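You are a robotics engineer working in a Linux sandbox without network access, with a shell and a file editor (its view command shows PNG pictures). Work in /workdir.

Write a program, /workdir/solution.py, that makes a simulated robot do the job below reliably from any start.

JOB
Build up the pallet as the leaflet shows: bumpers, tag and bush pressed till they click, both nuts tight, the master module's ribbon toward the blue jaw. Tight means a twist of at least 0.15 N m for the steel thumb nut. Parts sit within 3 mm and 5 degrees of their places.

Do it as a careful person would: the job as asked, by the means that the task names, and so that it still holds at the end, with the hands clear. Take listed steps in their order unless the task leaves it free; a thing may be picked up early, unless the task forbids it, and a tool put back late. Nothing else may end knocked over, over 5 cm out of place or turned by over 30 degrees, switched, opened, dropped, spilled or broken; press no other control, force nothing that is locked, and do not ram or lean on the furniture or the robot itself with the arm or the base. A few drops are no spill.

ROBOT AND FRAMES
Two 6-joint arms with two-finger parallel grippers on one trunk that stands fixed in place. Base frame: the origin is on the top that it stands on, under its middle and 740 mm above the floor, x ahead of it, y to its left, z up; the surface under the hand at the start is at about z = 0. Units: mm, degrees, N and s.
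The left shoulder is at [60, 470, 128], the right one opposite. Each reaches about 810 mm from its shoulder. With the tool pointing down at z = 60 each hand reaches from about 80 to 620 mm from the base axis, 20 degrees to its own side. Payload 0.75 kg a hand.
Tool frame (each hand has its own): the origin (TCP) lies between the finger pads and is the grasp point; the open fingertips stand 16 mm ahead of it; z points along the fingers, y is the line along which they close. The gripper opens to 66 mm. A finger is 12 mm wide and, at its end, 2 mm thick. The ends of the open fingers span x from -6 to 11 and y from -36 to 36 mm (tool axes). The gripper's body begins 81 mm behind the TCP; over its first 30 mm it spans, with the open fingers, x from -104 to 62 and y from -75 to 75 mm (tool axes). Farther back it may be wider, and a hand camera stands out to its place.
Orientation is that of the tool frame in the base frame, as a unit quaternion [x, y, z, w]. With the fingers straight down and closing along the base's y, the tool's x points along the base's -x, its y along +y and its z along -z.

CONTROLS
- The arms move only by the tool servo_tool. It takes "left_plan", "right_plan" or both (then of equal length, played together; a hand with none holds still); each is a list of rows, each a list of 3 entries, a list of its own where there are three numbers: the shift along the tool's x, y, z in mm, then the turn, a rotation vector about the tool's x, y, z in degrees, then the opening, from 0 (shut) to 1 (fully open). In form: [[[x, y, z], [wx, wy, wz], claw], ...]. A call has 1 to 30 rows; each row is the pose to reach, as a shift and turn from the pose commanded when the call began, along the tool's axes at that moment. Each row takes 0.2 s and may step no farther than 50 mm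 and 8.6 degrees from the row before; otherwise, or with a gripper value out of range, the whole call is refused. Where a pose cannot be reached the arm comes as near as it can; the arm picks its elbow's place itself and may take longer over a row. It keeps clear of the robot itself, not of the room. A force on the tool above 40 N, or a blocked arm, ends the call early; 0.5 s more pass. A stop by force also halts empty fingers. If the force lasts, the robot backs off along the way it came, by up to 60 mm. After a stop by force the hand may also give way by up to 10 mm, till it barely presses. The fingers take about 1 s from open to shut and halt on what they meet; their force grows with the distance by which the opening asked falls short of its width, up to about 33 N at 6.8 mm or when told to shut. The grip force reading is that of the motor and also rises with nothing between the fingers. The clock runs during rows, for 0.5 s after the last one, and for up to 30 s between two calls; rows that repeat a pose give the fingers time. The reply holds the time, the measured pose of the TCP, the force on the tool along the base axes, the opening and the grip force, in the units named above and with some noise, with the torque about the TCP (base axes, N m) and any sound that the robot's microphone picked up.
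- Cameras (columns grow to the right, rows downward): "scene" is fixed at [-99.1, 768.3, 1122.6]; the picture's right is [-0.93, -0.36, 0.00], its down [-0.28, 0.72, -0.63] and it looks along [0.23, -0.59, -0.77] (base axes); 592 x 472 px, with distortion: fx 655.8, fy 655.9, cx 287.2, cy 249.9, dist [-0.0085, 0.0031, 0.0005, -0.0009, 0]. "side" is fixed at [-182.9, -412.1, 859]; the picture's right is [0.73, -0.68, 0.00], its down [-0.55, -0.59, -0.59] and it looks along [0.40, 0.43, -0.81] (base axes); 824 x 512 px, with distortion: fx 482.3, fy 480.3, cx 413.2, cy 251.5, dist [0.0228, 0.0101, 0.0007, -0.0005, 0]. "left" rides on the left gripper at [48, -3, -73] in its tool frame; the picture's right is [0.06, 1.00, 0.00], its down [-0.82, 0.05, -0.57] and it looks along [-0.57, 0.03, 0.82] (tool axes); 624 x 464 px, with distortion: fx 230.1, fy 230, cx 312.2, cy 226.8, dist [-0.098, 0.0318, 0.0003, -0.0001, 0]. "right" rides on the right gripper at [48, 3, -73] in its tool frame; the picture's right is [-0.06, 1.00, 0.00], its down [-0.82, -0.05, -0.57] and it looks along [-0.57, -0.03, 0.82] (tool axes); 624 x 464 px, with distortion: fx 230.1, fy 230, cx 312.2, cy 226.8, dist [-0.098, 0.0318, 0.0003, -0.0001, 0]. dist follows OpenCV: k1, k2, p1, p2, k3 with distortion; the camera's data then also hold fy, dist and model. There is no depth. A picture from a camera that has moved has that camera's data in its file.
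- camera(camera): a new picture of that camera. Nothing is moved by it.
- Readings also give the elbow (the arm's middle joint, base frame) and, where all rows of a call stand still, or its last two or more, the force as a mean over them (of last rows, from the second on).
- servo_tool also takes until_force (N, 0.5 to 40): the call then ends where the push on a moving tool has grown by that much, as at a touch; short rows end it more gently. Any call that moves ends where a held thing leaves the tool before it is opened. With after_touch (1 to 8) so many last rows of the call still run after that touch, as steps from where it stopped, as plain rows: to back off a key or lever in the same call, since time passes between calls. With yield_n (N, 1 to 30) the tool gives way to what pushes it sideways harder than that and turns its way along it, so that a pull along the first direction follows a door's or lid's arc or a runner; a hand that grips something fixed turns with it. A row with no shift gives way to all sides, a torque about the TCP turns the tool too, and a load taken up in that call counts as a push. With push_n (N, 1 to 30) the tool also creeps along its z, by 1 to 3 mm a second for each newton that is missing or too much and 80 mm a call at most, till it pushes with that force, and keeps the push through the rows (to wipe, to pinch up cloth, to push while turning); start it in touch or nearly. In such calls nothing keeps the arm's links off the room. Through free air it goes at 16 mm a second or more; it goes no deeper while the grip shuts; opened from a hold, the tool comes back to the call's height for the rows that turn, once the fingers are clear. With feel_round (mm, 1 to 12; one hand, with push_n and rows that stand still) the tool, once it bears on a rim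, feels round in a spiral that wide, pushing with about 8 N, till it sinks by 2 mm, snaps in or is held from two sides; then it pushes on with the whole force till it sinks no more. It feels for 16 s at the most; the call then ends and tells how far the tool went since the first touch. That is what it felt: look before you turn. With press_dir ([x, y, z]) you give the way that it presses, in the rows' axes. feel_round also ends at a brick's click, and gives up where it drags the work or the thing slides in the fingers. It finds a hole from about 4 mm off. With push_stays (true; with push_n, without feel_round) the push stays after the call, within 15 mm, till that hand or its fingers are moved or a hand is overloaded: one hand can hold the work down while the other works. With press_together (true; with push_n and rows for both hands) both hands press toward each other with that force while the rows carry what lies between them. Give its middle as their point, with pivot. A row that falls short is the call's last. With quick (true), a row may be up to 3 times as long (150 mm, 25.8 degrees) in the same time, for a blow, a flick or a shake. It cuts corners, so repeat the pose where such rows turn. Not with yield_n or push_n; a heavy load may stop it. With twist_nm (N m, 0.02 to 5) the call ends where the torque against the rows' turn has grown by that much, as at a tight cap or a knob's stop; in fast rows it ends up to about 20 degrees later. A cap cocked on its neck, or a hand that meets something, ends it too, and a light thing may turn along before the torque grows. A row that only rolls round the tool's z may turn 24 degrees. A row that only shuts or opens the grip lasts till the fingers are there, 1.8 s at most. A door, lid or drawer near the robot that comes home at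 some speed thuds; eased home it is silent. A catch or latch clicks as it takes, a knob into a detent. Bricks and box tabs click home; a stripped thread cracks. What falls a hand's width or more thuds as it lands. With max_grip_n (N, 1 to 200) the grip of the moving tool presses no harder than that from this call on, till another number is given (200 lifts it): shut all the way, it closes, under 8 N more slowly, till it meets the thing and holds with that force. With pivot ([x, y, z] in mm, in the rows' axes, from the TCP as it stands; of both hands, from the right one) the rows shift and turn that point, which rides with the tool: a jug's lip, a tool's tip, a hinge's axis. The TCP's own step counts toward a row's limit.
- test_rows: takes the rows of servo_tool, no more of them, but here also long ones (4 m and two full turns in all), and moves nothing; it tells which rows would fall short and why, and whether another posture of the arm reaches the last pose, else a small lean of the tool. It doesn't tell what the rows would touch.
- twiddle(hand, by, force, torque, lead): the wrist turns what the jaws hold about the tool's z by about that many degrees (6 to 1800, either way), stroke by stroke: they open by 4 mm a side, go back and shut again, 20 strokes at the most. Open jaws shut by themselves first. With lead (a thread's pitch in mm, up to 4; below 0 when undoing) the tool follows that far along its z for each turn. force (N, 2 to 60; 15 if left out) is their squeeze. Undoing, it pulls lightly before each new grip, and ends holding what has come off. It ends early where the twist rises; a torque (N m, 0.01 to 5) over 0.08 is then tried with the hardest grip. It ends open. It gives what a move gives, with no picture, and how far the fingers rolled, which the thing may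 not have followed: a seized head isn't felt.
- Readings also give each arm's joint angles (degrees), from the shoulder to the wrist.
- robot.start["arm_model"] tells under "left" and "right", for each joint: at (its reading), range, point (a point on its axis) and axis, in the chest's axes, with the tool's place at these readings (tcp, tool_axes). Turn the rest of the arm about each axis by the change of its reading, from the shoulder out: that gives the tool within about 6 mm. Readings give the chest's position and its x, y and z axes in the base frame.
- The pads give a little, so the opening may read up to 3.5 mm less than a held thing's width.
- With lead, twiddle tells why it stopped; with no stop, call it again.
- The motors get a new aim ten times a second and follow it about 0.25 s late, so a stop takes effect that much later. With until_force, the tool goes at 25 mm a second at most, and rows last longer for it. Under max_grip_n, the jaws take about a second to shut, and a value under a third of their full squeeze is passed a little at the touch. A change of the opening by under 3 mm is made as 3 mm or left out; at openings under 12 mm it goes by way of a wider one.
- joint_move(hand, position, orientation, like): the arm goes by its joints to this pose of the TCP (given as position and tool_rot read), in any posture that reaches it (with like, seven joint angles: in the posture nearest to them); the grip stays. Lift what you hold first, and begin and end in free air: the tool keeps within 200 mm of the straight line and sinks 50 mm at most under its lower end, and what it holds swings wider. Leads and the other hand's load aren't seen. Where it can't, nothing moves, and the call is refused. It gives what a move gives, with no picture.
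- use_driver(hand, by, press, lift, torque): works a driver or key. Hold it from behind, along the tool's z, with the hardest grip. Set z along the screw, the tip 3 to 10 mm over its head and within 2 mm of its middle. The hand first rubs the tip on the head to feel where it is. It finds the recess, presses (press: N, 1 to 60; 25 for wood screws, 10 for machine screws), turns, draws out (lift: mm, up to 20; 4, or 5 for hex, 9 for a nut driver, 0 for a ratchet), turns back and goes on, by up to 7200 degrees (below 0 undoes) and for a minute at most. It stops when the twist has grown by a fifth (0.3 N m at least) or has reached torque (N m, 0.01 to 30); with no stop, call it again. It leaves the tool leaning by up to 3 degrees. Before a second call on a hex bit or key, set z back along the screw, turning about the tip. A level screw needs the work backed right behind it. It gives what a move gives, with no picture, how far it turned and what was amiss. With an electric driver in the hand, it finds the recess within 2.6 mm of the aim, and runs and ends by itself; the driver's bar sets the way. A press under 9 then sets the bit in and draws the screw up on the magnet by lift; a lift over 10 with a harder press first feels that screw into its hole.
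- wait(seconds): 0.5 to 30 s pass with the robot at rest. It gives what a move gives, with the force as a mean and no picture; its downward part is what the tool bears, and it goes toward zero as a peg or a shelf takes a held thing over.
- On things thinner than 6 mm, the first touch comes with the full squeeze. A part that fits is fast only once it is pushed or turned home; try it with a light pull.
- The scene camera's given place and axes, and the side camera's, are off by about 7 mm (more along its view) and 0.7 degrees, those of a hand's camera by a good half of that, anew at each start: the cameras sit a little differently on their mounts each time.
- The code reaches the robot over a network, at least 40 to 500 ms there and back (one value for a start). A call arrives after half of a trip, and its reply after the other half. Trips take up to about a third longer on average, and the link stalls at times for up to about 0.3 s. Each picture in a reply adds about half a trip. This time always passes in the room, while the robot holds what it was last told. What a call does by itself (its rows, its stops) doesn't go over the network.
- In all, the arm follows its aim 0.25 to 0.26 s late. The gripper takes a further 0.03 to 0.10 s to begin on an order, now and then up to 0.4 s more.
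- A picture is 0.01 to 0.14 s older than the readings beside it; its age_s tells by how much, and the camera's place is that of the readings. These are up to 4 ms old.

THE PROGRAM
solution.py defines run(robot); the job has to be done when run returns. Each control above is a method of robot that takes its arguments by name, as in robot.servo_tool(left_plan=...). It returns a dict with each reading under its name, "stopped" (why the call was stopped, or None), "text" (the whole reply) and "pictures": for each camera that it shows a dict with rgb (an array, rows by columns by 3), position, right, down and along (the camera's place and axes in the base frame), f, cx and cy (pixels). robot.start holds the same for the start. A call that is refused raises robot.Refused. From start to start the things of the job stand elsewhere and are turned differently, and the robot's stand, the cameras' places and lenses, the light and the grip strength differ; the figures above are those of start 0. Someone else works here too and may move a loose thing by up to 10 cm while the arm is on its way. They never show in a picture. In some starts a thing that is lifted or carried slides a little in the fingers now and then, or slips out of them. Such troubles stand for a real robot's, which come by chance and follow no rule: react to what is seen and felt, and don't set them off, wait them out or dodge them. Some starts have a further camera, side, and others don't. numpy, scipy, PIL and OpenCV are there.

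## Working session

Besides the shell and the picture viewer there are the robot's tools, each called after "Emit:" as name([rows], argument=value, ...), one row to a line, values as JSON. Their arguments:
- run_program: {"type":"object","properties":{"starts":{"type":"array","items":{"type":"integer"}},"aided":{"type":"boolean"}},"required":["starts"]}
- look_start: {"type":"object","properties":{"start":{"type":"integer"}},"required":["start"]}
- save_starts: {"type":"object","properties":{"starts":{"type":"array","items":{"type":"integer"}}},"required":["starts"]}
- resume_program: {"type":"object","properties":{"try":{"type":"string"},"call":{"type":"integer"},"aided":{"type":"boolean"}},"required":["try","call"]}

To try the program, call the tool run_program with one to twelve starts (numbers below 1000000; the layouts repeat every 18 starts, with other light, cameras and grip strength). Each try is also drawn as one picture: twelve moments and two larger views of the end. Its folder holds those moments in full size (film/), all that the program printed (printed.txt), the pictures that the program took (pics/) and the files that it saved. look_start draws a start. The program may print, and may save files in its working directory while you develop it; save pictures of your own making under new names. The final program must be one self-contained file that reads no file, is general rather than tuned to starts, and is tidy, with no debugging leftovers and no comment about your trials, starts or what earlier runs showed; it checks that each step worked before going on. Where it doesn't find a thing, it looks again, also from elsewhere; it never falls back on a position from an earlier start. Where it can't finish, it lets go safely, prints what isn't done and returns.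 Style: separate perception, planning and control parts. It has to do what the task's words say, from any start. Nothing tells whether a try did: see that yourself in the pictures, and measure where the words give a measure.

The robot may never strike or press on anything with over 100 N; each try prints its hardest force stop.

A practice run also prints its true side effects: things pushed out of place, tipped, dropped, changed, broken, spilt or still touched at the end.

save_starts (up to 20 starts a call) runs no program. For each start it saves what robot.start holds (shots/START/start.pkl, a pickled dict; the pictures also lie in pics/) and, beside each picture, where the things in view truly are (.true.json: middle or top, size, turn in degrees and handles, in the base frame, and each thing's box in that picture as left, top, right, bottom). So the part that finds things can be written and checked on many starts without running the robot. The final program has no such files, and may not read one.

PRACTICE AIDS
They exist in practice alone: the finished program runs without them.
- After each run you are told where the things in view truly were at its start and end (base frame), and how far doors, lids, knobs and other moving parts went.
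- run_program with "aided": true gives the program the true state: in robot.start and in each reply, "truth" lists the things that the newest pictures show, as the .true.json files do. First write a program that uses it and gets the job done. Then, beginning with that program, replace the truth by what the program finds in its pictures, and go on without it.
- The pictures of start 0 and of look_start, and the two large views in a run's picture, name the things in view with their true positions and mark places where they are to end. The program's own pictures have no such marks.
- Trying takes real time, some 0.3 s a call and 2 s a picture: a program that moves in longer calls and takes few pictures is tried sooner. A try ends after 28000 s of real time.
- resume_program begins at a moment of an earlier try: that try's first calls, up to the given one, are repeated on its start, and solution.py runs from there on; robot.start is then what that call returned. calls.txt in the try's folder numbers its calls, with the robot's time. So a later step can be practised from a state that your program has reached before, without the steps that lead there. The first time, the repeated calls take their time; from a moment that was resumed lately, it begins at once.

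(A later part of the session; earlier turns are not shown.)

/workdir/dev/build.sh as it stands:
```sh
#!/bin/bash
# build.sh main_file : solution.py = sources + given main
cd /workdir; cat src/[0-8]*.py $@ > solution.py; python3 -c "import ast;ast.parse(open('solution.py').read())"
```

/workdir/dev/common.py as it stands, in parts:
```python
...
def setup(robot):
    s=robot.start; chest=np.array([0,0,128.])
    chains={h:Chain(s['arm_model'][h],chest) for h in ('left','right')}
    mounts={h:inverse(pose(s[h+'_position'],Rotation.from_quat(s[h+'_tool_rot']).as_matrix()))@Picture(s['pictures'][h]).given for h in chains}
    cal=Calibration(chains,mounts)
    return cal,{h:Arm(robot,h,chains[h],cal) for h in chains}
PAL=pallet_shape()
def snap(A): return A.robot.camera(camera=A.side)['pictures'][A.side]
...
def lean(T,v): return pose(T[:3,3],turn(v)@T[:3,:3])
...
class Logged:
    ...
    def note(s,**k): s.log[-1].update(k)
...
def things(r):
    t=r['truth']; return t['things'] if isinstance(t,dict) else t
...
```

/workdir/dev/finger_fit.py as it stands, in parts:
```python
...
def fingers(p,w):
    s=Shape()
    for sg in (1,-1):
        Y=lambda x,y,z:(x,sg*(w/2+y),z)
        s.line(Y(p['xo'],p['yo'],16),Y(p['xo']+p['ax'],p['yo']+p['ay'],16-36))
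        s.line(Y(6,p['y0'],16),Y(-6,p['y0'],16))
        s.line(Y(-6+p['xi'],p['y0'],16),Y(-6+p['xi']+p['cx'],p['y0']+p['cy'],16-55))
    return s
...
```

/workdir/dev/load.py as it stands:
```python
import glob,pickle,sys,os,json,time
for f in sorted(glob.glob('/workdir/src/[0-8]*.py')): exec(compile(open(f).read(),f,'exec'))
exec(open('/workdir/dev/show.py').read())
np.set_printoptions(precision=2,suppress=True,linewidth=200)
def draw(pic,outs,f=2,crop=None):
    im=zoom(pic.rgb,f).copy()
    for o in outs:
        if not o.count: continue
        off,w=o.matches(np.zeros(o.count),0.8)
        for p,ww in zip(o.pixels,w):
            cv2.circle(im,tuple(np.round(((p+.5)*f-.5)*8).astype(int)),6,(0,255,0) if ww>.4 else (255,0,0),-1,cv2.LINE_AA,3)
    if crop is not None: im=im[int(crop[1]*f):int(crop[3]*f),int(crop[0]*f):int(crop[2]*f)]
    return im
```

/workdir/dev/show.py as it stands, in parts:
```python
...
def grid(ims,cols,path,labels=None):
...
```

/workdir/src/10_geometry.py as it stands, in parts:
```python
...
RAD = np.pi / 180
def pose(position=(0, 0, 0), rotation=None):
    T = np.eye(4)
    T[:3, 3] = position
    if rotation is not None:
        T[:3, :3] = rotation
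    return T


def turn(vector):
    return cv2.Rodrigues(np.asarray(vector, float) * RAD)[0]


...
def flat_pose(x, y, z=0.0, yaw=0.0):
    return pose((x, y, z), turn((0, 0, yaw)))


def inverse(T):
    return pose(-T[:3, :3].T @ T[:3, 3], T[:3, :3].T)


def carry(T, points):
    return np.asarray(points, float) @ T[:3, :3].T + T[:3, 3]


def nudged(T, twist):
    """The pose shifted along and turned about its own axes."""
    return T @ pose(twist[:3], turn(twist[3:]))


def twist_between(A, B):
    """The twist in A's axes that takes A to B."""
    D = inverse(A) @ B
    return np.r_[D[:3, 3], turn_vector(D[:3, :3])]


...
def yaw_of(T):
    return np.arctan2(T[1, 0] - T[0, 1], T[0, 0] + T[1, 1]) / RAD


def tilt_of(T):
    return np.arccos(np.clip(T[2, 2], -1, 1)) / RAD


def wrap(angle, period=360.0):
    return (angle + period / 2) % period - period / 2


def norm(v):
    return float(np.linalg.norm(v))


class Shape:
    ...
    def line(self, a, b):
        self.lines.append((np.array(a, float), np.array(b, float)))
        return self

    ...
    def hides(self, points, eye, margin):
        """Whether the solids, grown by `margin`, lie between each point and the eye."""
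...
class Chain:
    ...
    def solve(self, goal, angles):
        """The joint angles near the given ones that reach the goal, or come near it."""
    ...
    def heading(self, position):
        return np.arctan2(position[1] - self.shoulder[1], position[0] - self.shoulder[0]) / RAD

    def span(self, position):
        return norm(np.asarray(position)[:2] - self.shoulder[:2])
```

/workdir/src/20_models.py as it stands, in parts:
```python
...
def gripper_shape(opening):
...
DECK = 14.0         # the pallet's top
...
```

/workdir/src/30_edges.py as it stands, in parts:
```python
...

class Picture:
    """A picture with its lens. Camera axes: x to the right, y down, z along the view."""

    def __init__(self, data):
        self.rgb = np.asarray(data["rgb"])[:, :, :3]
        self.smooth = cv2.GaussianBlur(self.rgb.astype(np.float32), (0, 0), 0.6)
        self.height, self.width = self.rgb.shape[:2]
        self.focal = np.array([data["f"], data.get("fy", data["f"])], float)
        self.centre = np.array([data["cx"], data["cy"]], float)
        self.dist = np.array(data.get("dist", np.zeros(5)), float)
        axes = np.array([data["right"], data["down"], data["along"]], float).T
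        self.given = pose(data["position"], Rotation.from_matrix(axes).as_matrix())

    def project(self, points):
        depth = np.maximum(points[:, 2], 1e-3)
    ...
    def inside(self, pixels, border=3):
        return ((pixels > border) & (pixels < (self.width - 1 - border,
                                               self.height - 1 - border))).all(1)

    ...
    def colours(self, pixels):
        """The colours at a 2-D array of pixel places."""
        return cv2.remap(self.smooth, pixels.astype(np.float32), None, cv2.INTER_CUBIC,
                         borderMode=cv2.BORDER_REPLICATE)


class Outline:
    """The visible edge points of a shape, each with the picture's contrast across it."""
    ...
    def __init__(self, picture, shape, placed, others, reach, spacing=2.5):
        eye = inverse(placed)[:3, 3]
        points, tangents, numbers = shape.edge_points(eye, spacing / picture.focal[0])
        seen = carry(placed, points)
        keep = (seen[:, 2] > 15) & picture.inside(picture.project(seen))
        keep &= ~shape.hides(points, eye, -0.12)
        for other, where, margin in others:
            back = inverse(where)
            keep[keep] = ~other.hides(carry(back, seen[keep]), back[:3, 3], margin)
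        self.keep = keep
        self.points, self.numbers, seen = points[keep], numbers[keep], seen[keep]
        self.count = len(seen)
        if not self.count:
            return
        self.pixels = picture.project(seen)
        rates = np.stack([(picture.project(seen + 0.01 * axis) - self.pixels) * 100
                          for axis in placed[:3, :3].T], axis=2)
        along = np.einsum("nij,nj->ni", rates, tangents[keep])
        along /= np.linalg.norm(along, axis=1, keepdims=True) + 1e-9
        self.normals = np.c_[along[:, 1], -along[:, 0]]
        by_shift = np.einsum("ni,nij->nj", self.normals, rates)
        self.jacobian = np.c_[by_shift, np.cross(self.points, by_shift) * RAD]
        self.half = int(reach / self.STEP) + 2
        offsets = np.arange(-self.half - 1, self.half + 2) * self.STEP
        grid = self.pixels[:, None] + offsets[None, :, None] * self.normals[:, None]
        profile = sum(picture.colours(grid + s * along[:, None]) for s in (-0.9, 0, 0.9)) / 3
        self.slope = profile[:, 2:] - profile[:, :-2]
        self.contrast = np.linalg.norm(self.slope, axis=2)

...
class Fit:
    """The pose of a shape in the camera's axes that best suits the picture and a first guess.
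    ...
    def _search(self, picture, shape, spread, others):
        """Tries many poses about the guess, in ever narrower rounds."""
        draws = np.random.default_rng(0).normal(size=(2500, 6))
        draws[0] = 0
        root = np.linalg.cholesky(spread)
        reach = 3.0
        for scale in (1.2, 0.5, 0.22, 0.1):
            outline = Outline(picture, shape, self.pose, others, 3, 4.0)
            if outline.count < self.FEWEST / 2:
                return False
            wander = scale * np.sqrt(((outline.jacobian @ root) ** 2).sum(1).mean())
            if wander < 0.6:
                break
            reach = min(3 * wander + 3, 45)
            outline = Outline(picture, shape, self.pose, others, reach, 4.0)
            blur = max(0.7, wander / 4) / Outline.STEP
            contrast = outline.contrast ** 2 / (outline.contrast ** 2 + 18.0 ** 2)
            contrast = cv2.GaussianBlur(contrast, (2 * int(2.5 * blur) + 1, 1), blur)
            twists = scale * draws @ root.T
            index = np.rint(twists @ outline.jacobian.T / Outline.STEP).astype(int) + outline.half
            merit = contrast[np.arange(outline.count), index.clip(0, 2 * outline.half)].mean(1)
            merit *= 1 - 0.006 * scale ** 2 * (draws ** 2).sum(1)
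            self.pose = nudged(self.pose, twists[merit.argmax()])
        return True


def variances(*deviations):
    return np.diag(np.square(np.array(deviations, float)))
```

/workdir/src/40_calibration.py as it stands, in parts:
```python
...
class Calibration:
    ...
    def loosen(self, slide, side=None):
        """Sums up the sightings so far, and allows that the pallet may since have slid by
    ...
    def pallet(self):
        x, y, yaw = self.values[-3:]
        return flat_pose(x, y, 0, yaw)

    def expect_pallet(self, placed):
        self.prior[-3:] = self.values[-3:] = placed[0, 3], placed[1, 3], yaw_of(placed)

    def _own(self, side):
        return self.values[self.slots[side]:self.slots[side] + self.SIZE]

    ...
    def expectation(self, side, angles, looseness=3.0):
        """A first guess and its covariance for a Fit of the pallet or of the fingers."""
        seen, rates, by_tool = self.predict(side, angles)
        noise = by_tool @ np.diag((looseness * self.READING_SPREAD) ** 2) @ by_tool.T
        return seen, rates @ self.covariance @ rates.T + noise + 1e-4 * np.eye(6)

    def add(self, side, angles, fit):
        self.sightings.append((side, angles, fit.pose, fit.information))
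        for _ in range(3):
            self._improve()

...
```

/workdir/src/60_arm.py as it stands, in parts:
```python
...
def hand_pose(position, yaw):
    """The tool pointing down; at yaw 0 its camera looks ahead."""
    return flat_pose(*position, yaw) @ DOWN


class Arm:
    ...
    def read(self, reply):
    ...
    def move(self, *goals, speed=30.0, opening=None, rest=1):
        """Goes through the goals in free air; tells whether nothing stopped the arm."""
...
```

View /tmp/a.png

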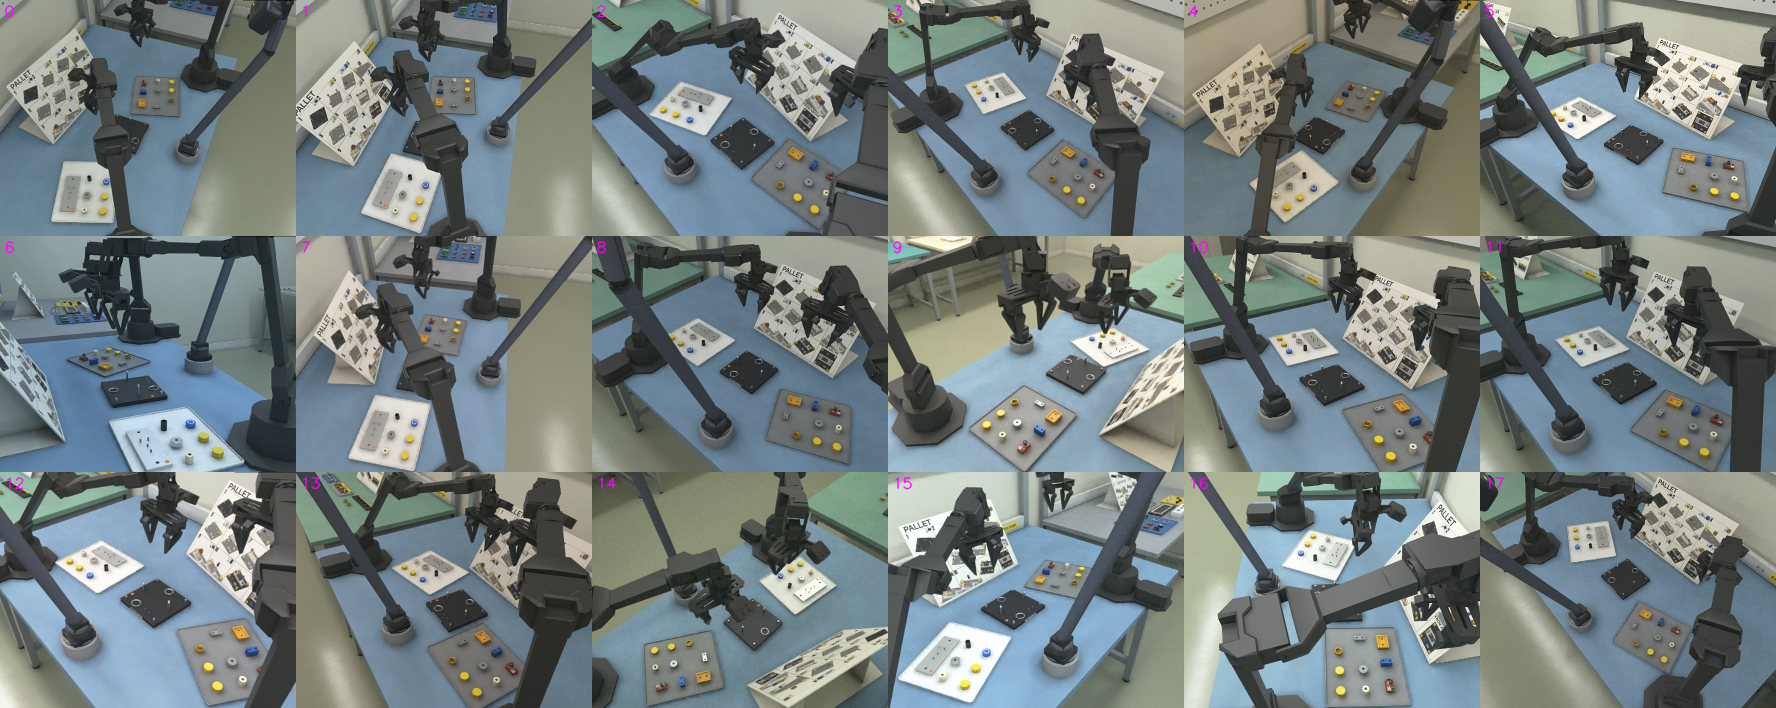

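View /tmp/b.png

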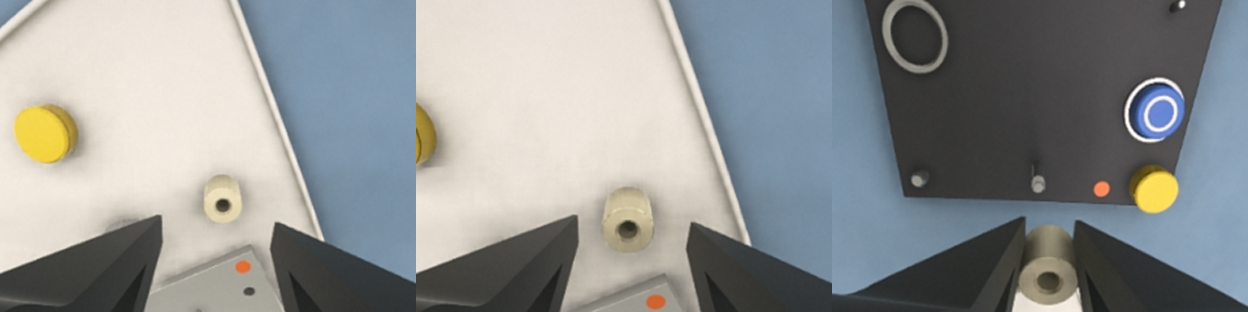

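```bash
cd /workdir; python3 - <<'E'
s=open('src/30_edges.py').read()
s=s.replace('''class Picture:
''','''def edge_field(image, blur, half_contrast=12.0):
    """The edges of a colour image as vectors at twice the angle of their normals. Their
    length nears 1 for all edges that are well above the given contrast."""
    dx, dy = (cv2.Sobel(image, cv2.CV_32F, k, 1 - k, scale=1 / 8) for k in (1, 0))
    xx, yy, xy = ((a * b).sum(2) for a, b in ((dx, dx), (dy, dy), (dx, dy)))
    field = np.dstack([xx - yy, 2 * xy]) / (xx + yy + half_contrast ** 2)[:, :, None]
    return cv2.GaussianBlur(field, (0, 0), blur)


def doubled(normals):
    x, y = normals.T
    return np.c_[x * x - y * y, 2 * x * y]


class Picture:
''',1)
s=s.replace('''        self.given = pose(data["position"], Rotation.from_matrix(axes).as_matrix())
''','''        self.given = pose(data["position"], Rotation.from_matrix(axes).as_matrix())
        self.edges = edge_field(self.smooth, 0.7)
''')
s=s.replace('''        self.jacobian = np.c_[by_shift, np.cross(self.points, by_shift) * RAD]
''','''        self.jacobian = np.c_[by_shift, np.cross(self.points, by_shift) * RAD]
        self.flow = np.concatenate([rates, np.cross(self.points[:, None], rates) * RAD], axis=2)
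''')
a=s.index('        draws = np.random.default_rng(0)'); b=s.index('def variances')
s=s[:a]+'''        draws = np.random.default_rng(0).normal(size=(2500, 6))
        draws[0] = 0
        root = np.linalg.cholesky(spread)
        for scale in (1.2, 0.5, 0.22, 0.1):
            outline = Outline(picture, shape, self.pose, others, 1, 3.5)
            if outline.count < self.FEWEST / 2:
                return False
            wander = scale * np.sqrt(((outline.jacobian @ root) ** 2).sum(1).mean())
            if wander < 0.6:
                break
            field = cv2.GaussianBlur(picture.edges, (0, 0), max(0.3, wander / 7))
            twists = scale * draws @ root.T
            pixels = outline.pixels + (twists @ outline.flow.reshape(-1, 6).T).reshape(
                len(twists), -1, 2)
            found = cv2.remap(field, pixels.astype(np.float32), None, cv2.INTER_LINEAR)
            merit = found.reshape(len(twists), -1) @ doubled(outline.normals).ravel()
            merit *= 1 - 0.006 * scale ** 2 * (draws ** 2).sum(1)
            self.pose = nudged(self.pose, twists[merit.argmax()])
        return True


'''+s[b:]
open('src/30_edges.py','w').write(s)
E
cat > src/45_views.py <<'E'


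# ======================================================================================
# Perception: finding things in the picture of a hand's camera
# ======================================================================================

class View:
    """A hand camera's picture and where it was taken from."""

    def __init__(self, picture, calibration, side, angles, opening):
        self.picture, self.calibration = picture, calibration
        self.side, self.angles = side, angles
        self.fingers = gripper_shape(opening)

    @property
    def tool(self):
        return self.calibration.tool(self.side, self.angles)

    @property
    def camera(self):
        return self.calibration.camera(self.side, self.angles)

    def in_the_way(self, things):
        """The fingers and the given (shape, pose) pairs, as a Fit takes them."""
        back = inverse(self.camera)
        return [(self.fingers, inverse(self.calibration.mount(self.side)), 1.0)] + [
            (shape, back @ placed, 1.2) for shape, placed in things]

    def fit(self, shape, guess, spread, things=()):
        """A Fit for a guess in the base frame; its result in that frame is `placed`."""
        fit = Fit(self.picture, shape, inverse(self.camera) @ guess, spread,
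                  self.in_the_way(things))
        fit.placed = self.camera @ fit.pose
        return fit

    def sight_fingers(self):
        fit = Fit(self.picture, self.fingers, *self.calibration.expectation(self.side, None))
        if fit.support > 0.5:
            self.calibration.add(self.side, None, fit)
        return fit

    def sight_pallet(self, shape, things=(), least=0.5):
        """Corrects the calibration by the pallet; tells whether it was where expected."""
        fit = Fit(self.picture, shape, *self.calibration.expectation(self.side, self.angles),
                  self.in_the_way(things))
        seen = fit.support > least and fit.count > 60
        if seen:
            self.calibration.add(self.side, self.angles, fit)
        return seen

    def shows(self, points):
        """The pixels of points in the base frame, and whether the fingers leave them free."""
        seen = carry(inverse(self.camera), points)
        pixels = self.picture.project(seen)
        free = (seen[:, 2] > 0.5 * np.hypot(seen[:, 0], seen[:, 1])) & self.picture.inside(pixels)
        mount = self.calibration.mount(self.side)
        free[free] = ~self.fingers.hides(carry(mount, seen[free]), mount[:3, 3], 2.0)
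        return pixels, free


class TopView:
    """A view redrawn from above, true to scale on a level plane. Columns run along the
    base's x and rows along its y."""

    def __init__(self, view, height, pitch, centre=None, radius=300):
        eye = view.camera[:3, 3]
        if centre is None:
            centre, radius = eye[:2], min(radius, 1.25 * (eye[2] - height))
        self.pitch, self.corner = pitch, np.asarray(centre[:2]) - radius
        knots = np.linspace(0, 2 * radius, 81)
        x, y = np.meshgrid(self.corner[0] + knots, self.corner[1] + knots)
        pixels, free = view.shows(np.c_[x.ravel(), y.ravel(), np.full(x.size, height)])
        table = np.c_[pixels, free].reshape(81, 81, 3).astype(np.float32)
        at = np.arange(0, 2 * radius, pitch, dtype=np.float32) * np.float32(40 / radius)
        table = cv2.remap(table, *np.meshgrid(at, at), cv2.INTER_LINEAR)
        self.valid = table[:, :, 2] > 0.6
        self.image = view.picture.colours(table[:, :, :2])

    def place(self, row, column):
        return self.corner + self.pitch * np.array([column, row])


def peaks_of(score, apart, most):
    """Rows and columns of the highest local maxima."""
    crest = cv2.dilate(score, np.ones((2 * apart + 1, 2 * apart + 1), np.uint8))
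    rows, columns = np.nonzero((score == crest) & (score > 0))
    order = np.argsort(-score[rows, columns])[:most]
    return list(zip(rows[order], columns[order]))


def find_pallet(view, shape):
    """Looks for a dark square of the pallet's size and returns the best Fit there, if any."""
    top = TopView(view, DECK, 4.0, view.camera[:3, 3], 360)
    valid = top.valid.astype(np.float32)
    shade = np.log(top.image.max(2).clip(20, None))
    dark = np.tanh(4 * (np.percentile(shade[top.valid], 65) - 0.4 - shade)) * valid
    offsets = np.stack(np.meshgrid(*[np.arange(-36, 37) * top.pitch] * 2), axis=2)
    yaws, scores = np.arange(0, 90, 5), []
    for yaw in yaws:
        reach = np.abs(offsets @ turn((0, 0, yaw))[:2, :2]).max(2)
        pattern = np.select([reach < 80, reach < 104], [1, -1], 0).astype(np.float32)
        scores.append(cv2.filter2D(dark, -1, pattern, borderType=cv2.BORDER_CONSTANT))
    scores = np.array(scores, np.float32)
    for row, column in peaks_of(scores.max(0), 15, 2):
        yaw = yaws[scores[:, row, column].argmax()]
        fits = [view.fit(shape, flat_pose(*top.place(row, column), 0, yaw + quarter),
                         variances(6, 6, 8, 3.5, 3.5, 2.5)) for quarter in (0, 90, 180, 270)]
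        fits = [view.fit(shape, fit.placed, variances(2, 2, 3, 1.5, 1.5, 1)) for fit in fits]
        best = max(fits, key=lambda fit: fit.support)
        if best.support > 0.72 and best.count > 120:
            return best
    return None
E
cat > dev/test_pal.py <<'E'
exec(open('/workdir/dev/load.py').read())
exec(open('/workdir/dev/common.py').read())
for run,st in (('014_start0',0),('014_start1',1)):
    L=pickle.load(open(f'/workdir/runs/{run}/log.pkl','rb'))
    class R: start=pickle.load(open(f'/workdir/shots/{st}/start.pkl','rb'))
    cal,arms=setup(R)
    for A in arms.values(): print(View(Picture(R.start['pictures'][A.side]),cal,A.side,A.angles,A.width).sight_fingers().support)
    for i,e in enumerate(L[:30]):
        r=e['reply']
        if e['call']!='camera':
            for A in arms.values(): A.read(r)
            continue
        A=arms[e['args']['camera']]; t=time.time(); v=View(Picture(r['pictures'][A.side]),cal,A.side,A.angles,A.width)
        f=find_pallet(v,PAL); print(i,A.side,f and (round(f.support,2),f.count,f.placed[:3,3],round(yaw_of(f.placed),1),round(tilt_of(f.placed),1)),'%.1fs'%(time.time()-t))
for st in range(18):
    class R: start=pickle.load(open(f'/workdir/shots/{st}/start.pkl','rb'))
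    cal,arms=setup(R); o=[]
    for A in arms.values():
        v=View(Picture(R.start['pictures'][A.side]),cal,A.side,A.angles,A.width); s=v.sight_fingers().support; f=find_pallet(v,PAL)
        o.append((round(s,2),f and (round(f.support,2),f.count,f.placed[:3,3],round(yaw_of(f.placed),1),round(tilt_of(f.placed),1))))
    print(st,*o)
E
python3 dev/test_pal.py 2>&1 | sed 's/np.float64//g; s/array//g'
```

```text
0.9853411375754515
0.9824939129980248
2 left (0.93, 322, ([260.72,   7.94,   1.98]), (-87.7), (6.3)) 0.8s
4 left (0.8, 443, ([267.13,   9.07,  -0.74]), (-86.2), (6.2)) 0.7s
6 left (0.9, 365, ([264.67,  10.94,  -1.76]), (-86.6), (6.2)) 0.8s
9 left (0.86, 369, ([267.25,   2.51,  10.95]), (-87.7), (6.1)) 1.4s
12 left (0.94, 318, ([265.54,   6.89,   3.76]), (-87.0), (6.3)) 0.8s
15 right (0.95, 374, ([278.4 ,   9.89,  -1.95]), (-85.4), (3.0)) 1.0s
17 right (0.88, 430, ([275.58,  11.64,   4.25]), (-84.9), (4.1)) 0.8s
19 right (0.87, 365, ([278.38,  10.46,  -3.9 ]), (-85.9), (4.0)) 0.9s
22 right (0.89, 346, ([274.76,  10.06,   0.52]), (-84.6), (2.0)) 0.7s
25 right (0.93, 377, ([274.83,  11.56,  -0.67]), (-84.9), (2.9)) 0.8s
29 left None 1.7s
0.9736747248721768
0.9833623258864483
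2 left (0.9, 294, ([259.22,  95.73,  -1.47]), (-86.5), (4.5)) 0.7s
4 left (0.73, 433, ([268.51,  98.83,   0.62]), (-85.4), (4.5)) 0.8s
6 left (0.88, 360, ([263.74,  99.88,  -3.97]), (-85.7), (4.3)) 0.8s
9 left (0.82, 364, ([268.52,  93.54,   5.39]), (-85.5), (3.9)) 0.7s
12 left (0.91, 302, ([266.39,  96.98,   0.72]), (-85.5), (4.2)) 0.9s
15 right (0.94, 265, ([268.16, 106.25,   4.19]), (-88.0), (2.0)) 1.0s
17 right (0.83, 412, ([271.05, 105.5 ,   4.98]), (-88.8), (1.4)) 1.0s
19 right (0.88, 304, ([270.83, 107.75,   5.38]), (-88.6), (2.6)) 0.9s
22 right (0.88, 267, ([268.65, 103.75,   1.23]), (-88.1), (1.8)) 0.6s
25 right (0.96, 296, ([268.46, 106.93,   3.47]), (-88.2), (2.2)) 0.6s
29 right None 0.7s
0 (0.99, (0.92, 168, ([255.89,   0.01,  11.1 ]), (-88.8), (6.2))) (0.98, (0.85, 197, ([269.9 ,  -1.42,  -5.74]), (-85.7), (3.0)))
1 (0.97, (0.89, 181, ([259.67,  87.7 ,   5.24]), (-87.4), (4.6))) (0.98, (0.83, 145, ([262.14, 108.38,   9.32]), (-88.0), (2.1)))
2 (0.96, (0.91, 175, ([208.53, -44.3 ,   8.22]), (-93.9), (4.1))) (0.9, (0.87, 137, ([215.36, -62.52,  -3.39]), (-89.6), (2.5)))
3 (0.96, None) (0.96, (0.83, 153, ([267.18, 103.87,   2.63]), (-87.4), (1.1)))
4 (0.95, (0.92, 295, ([ 266.27, -110.04,    4.75]), (-91.8), (2.3))) (0.97, (0.88, 181, ([266.05, -94.71,   5.23]), (-89.1), (1.4)))
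5 (0.91, (0.89, 314, ([288.36,  -5.51,  -3.26]), (-88.8), (3.3))) (0.97, None)
6 (0.96, (0.92, 216, ([277.3 , 114.69,  -1.54]), (-92.5), (2.0))) (0.96, (0.79, 146, ([267.62, 107.59,  15.14]), (-91.8), (4.5)))
7 (0.96, (0.9, 182, ([272.94,  34.99,   1.76]), (-88.2), (2.4))) (0.98, (0.84, 203, ([277.45,  56.15,   3.15]), (-90.7), (0.9)))
8 (0.94, None) (0.97, (0.81, 176, ([280.95,  97.66,  -7.1 ]), (-88.8), (2.1)))
9 (0.94, (0.87, 171, ([265.83, -16.33,   7.84]), (-88.4), (4.2))) (0.96, (0.88, 149, ([250.44,  -1.36,   4.32]), (-87.9), (2.9)))
10 (0.97, (0.89, 160, ([228.15,  41.09,   2.45]), (-86.9), (0.8))) (0.91, None)
11 (0.97, (0.92, 282, ([288.83, 112.5 ,  -3.45]), (-89.6), (2.8))) (0.97, (0.81, 172, ([285.13, 105.  ,  -4.05]), (-91.4), (1.4)))
12 (0.97, (0.92, 335, ([280.59,  -8.42,  -0.08]), (-86.8), (1.8))) (0.97, (0.86, 153, ([264.99,  -8.52,  -4.49]), (-87.4), (0.8)))
13 (0.92, None) (0.95, (0.83, 169, ([223.95,  -3.5 ,  -6.56]), (-86.5), (2.1)))
14 (0.96, (0.86, 315, ([274.75, 109.66,  -4.71]), (-91.9), (1.6))) (0.96, (0.83, 297, ([262.33,  98.56,   3.99]), (-87.8), (1.8)))
15 (0.9, (0.87, 339, ([286.01, -97.67,  -1.95]), (-88.2), (2.0))) (0.93, None)
16 (0.93, (0.92, 207, ([233.85, -57.49,  -1.81]), (-87.2), (1.8))) (0.92, None)
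17 (0.97, (0.91, 209, ([281.6 ,  54.66,  -4.33]), (-91.1), (1.9))) (0.98, None)
```

```bash
cd /workdir; python3 - <<'E'
exec(open('/workdir/dev/load.py').read())
ims=[]
for s in range(18):
    st=pickle.load(open(f'shots/{s}/start.pkl','rb')); p=Picture(st['pictures']['scene'])
    y,x=np.meshgrid(np.arange(560,-560,-3.2),np.arange(680,-20,-3.2))
    u=p.project(carry(inverse(p.given),np.c_[x.ravel(),y.ravel(),0*x.ravel()])).reshape(*x.shape,2)
    im=cv2.remap(p.rgb,u.astype(np.float32),None,cv2.INTER_LINEAR).copy()
    for X in (300,400,500): cv2.line(im,(0,int((680-X)/3.2)),(350,int((680-X)/3.2)),(255,0,0),1)
    ims.append(im)
grid(ims,5,'/tmp/a.png',range(18))
E
```

```text
(no output)
```

View /tmp/a.png

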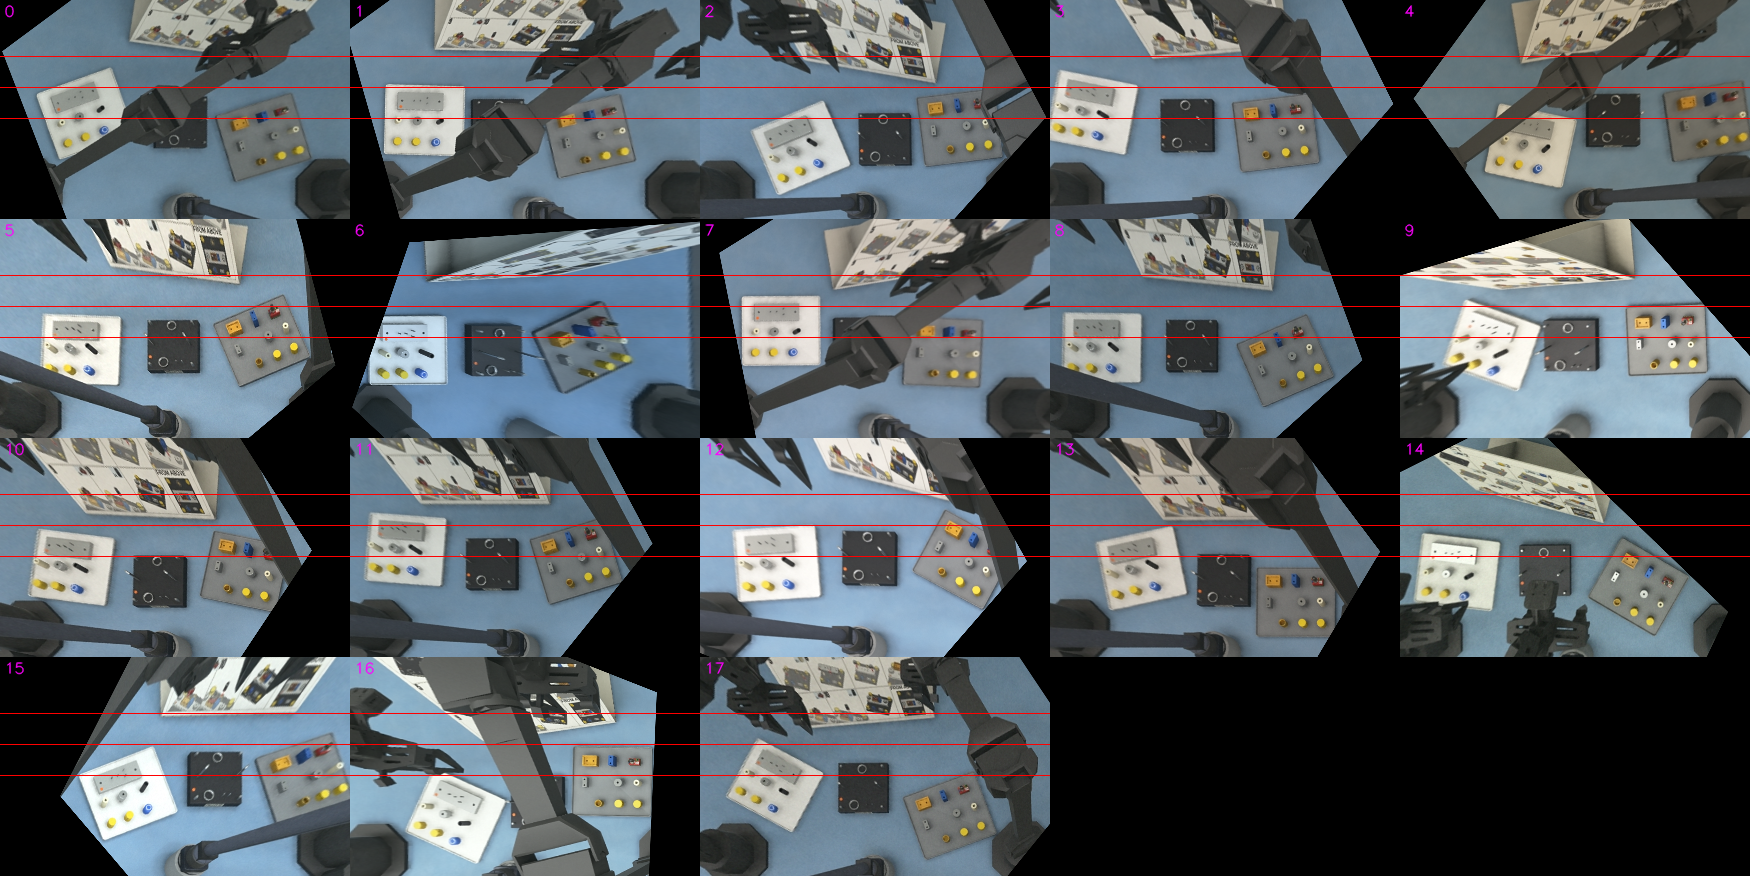

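```bash
cd /workdir; python3 - <<'E'
exec(open('/workdir/dev/load.py').read())
exec(open('/workdir/dev/common.py').read())
class R: start=pickle.load(open(f'/workdir/shots/0/start.pkl','rb'))
cal,arms=setup(R); A=arms['left']; c=A.chain
print(c.limits.T, c.points, c.axes)
for r in (100,120,140,160,200,300):
    for z in (25,100,200):
        g=hand_pose((60+r,470,z),0); q=c.solve(g,A.angles); print(r,z,q,norm(twist_between(c.place(q),g)))
E
cat > dev/exp14.py <<'E'
def look(A):
    v=View(Picture(snap(A)),A.calibration,A.side,A.angles,A.width); A.robot.note(angles=A.angles,width=A.width,side=A.side); return v
def calibrate(A,centre):
    cal=A.calibration
    h=A.chain.heading(centre); u,v,_=turn((0,0,h)).T
    c=np.r_[centre[:2],0]-u*max(0,A.chain.span(centre)-500)
    first=True
    for p,yaw,l in ((c+u*10+(0,0,150),h,v*0),(c-u*60+(0,0,130),h,-v*20),(c+(0,0,110),h+90,u*18),(c+u*10+(0,0,100),h-90,-u*18),(c-u*20+(0,0,100),h-150*np.sign(h),v*5)):
        A.move(lean(hand_pose(p,yaw),l),rest=2); view=look(A)
        if first:
            f=find_pallet(view,PAL); print(A.side,'found',f and (f.support,f.count))
            if f: cal.add(A.side,A.angles,f); first=False
        else: print(view.sight_pallet(PAL),end=' ')
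    print(A.side,cal._own(A.side),cal.values[-3:],A.reply['stopped'])
def main(robot):
    cal,arms=setup(robot); truth=list(things(robot.start))
    views=[View(Picture(robot.start['pictures'][A.side]),cal,A.side,A.angles,A.width) for A in arms.values()]
    print([v.sight_fingers().support for v in views])
    fits=[f for f in (find_pallet(v,PAL) for v in views) if f]
    cal.expect_pallet(max(fits,key=lambda f:f.count).placed); c=cal.pallet[:3,3]
    sg={'left':1,'right':-1}
    park=lambda A:A.move(pose((0,0,max(0,150-A.tool[2,3])))@A.tool,hand_pose((c[0]+10,c[1]+290*sg[A.side],190),0),speed=40)
    park(arms['right'])
    for A in arms.values(): calibrate(A,c); park(A)
    cal.loosen(0); c=cal.pallet[:3,3]
    for A in arms.values():
        robot.tag='survey'; look(A)
        mine=[t for t in truth if (t['centre'][1]>c[1])==(A.side=='left')]
        m=np.mean([t['centre'] for t in mine],0); h=A.chain.heading(m)
        A.move(hand_pose((m[0]+15,m[1],130),0)); look(A)
        A.move(hand_pose((m[0],m[1],110),h+sg[A.side]*100)); look(A)
        robot.tag='hover'
        for t in mine:
            if t['name'] in ('steel thumb nut','nest plate','master module','switch target','lens sleeve'):
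                y=wrap(t['yaw']-h,180)+h
                A.move(hand_pose((*t['centre'][:2],70),y),opening=66 if t['name']=='nest plate' else 42); look(A)
        A.opening=66; park(A)
    robot.note(cal=cal.values,mounts=cal.mounts,truth0=truth,model=robot.start['arm_model'])
E
dev/build.sh dev/common.py dev/exp14.py
```

```text
[[-175. -104.    2. -175. -105. -175.]
 [ 175.   70.  178.  175.  126.  175.]] [[ 60.  470.   80. ]
 [ 60.  470.  128. ]
 [179.3 302.6 354.5]
 [293.3 142.5 391.7]
 [350.3  62.5 410.4]
 [349.3  63.8 305.6]] [[ 0.    0.   -1.  ]
 [ 0.81  0.58  0.  ]
 [ 0.81  0.58  0.  ]
 [-0.57  0.8  -0.19]
 [ 0.81  0.58 -0.  ]
 [ 0.01 -0.01  1.  ]]
100 25 [  0.04 -39.66 164.68   0.01  55.04  -0.01] 2.8394630871966376e-07
100 100 [  0.04 -50.26 152.92   0.    77.39  -0.  ] 2.3111410714384033e-09
100 200 [  0.04 -51.44 134.12   0.    97.38  -0.  ] 3.062854155902882e-07
120 25 [  0.03 -33.26 161.75   0.01  51.57  -0.01] 1.381092930547175e-08
120 100 [  0.03 -44.54 150.76   0.    73.84  -0.01] 6.855466349994654e-10
120 200 [  0.03 -47.04 132.49   0.    94.6   -0.01] 2.888404274256884e-09
140 25 [  0.03 -27.67 158.6    0.01  49.13  -0.02] 1.555931340354182e-09
140 100 [  0.03 -39.17 148.32   0.    70.91  -0.02] 9.556258721513899e-08
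140 200 [  0.03 -42.7  130.61   0.    92.15  -0.02] 6.927693538899258e-10
160 25 [  0.02 -22.71 155.27   0.01  47.49  -0.02] 2.995580592803271e-10
160 100 [  0.02 -34.13 145.63   0.    68.56  -0.02] 1.812039328361365e-09
160 200 [  0.02 -38.45 128.48   0.    90.02  -0.02] 2.614088368348933e-07
200 25 [  0.02 -14.13 148.2    0.01  45.98  -0.02] 1.982815667981792e-09
200 100 [  0.02 -24.93 139.63   0.01  65.36  -0.02] 1.9731903865083273e-10
200 200 [  0.02 -30.19 123.53   0.    86.72  -0.02] 6.876347417285824e-10
300 25 [  0.01   3.16 128.52   0.01  48.38  -0.03] 1.6954902792885119e-09
300 100 [  0.01  -5.42 121.64   0.01  63.84  -0.03] 9.45095987101689e-11
300 200 [  0.01 -10.85 107.37   0.    83.53  -0.03] 1.137399571184432e-09
```

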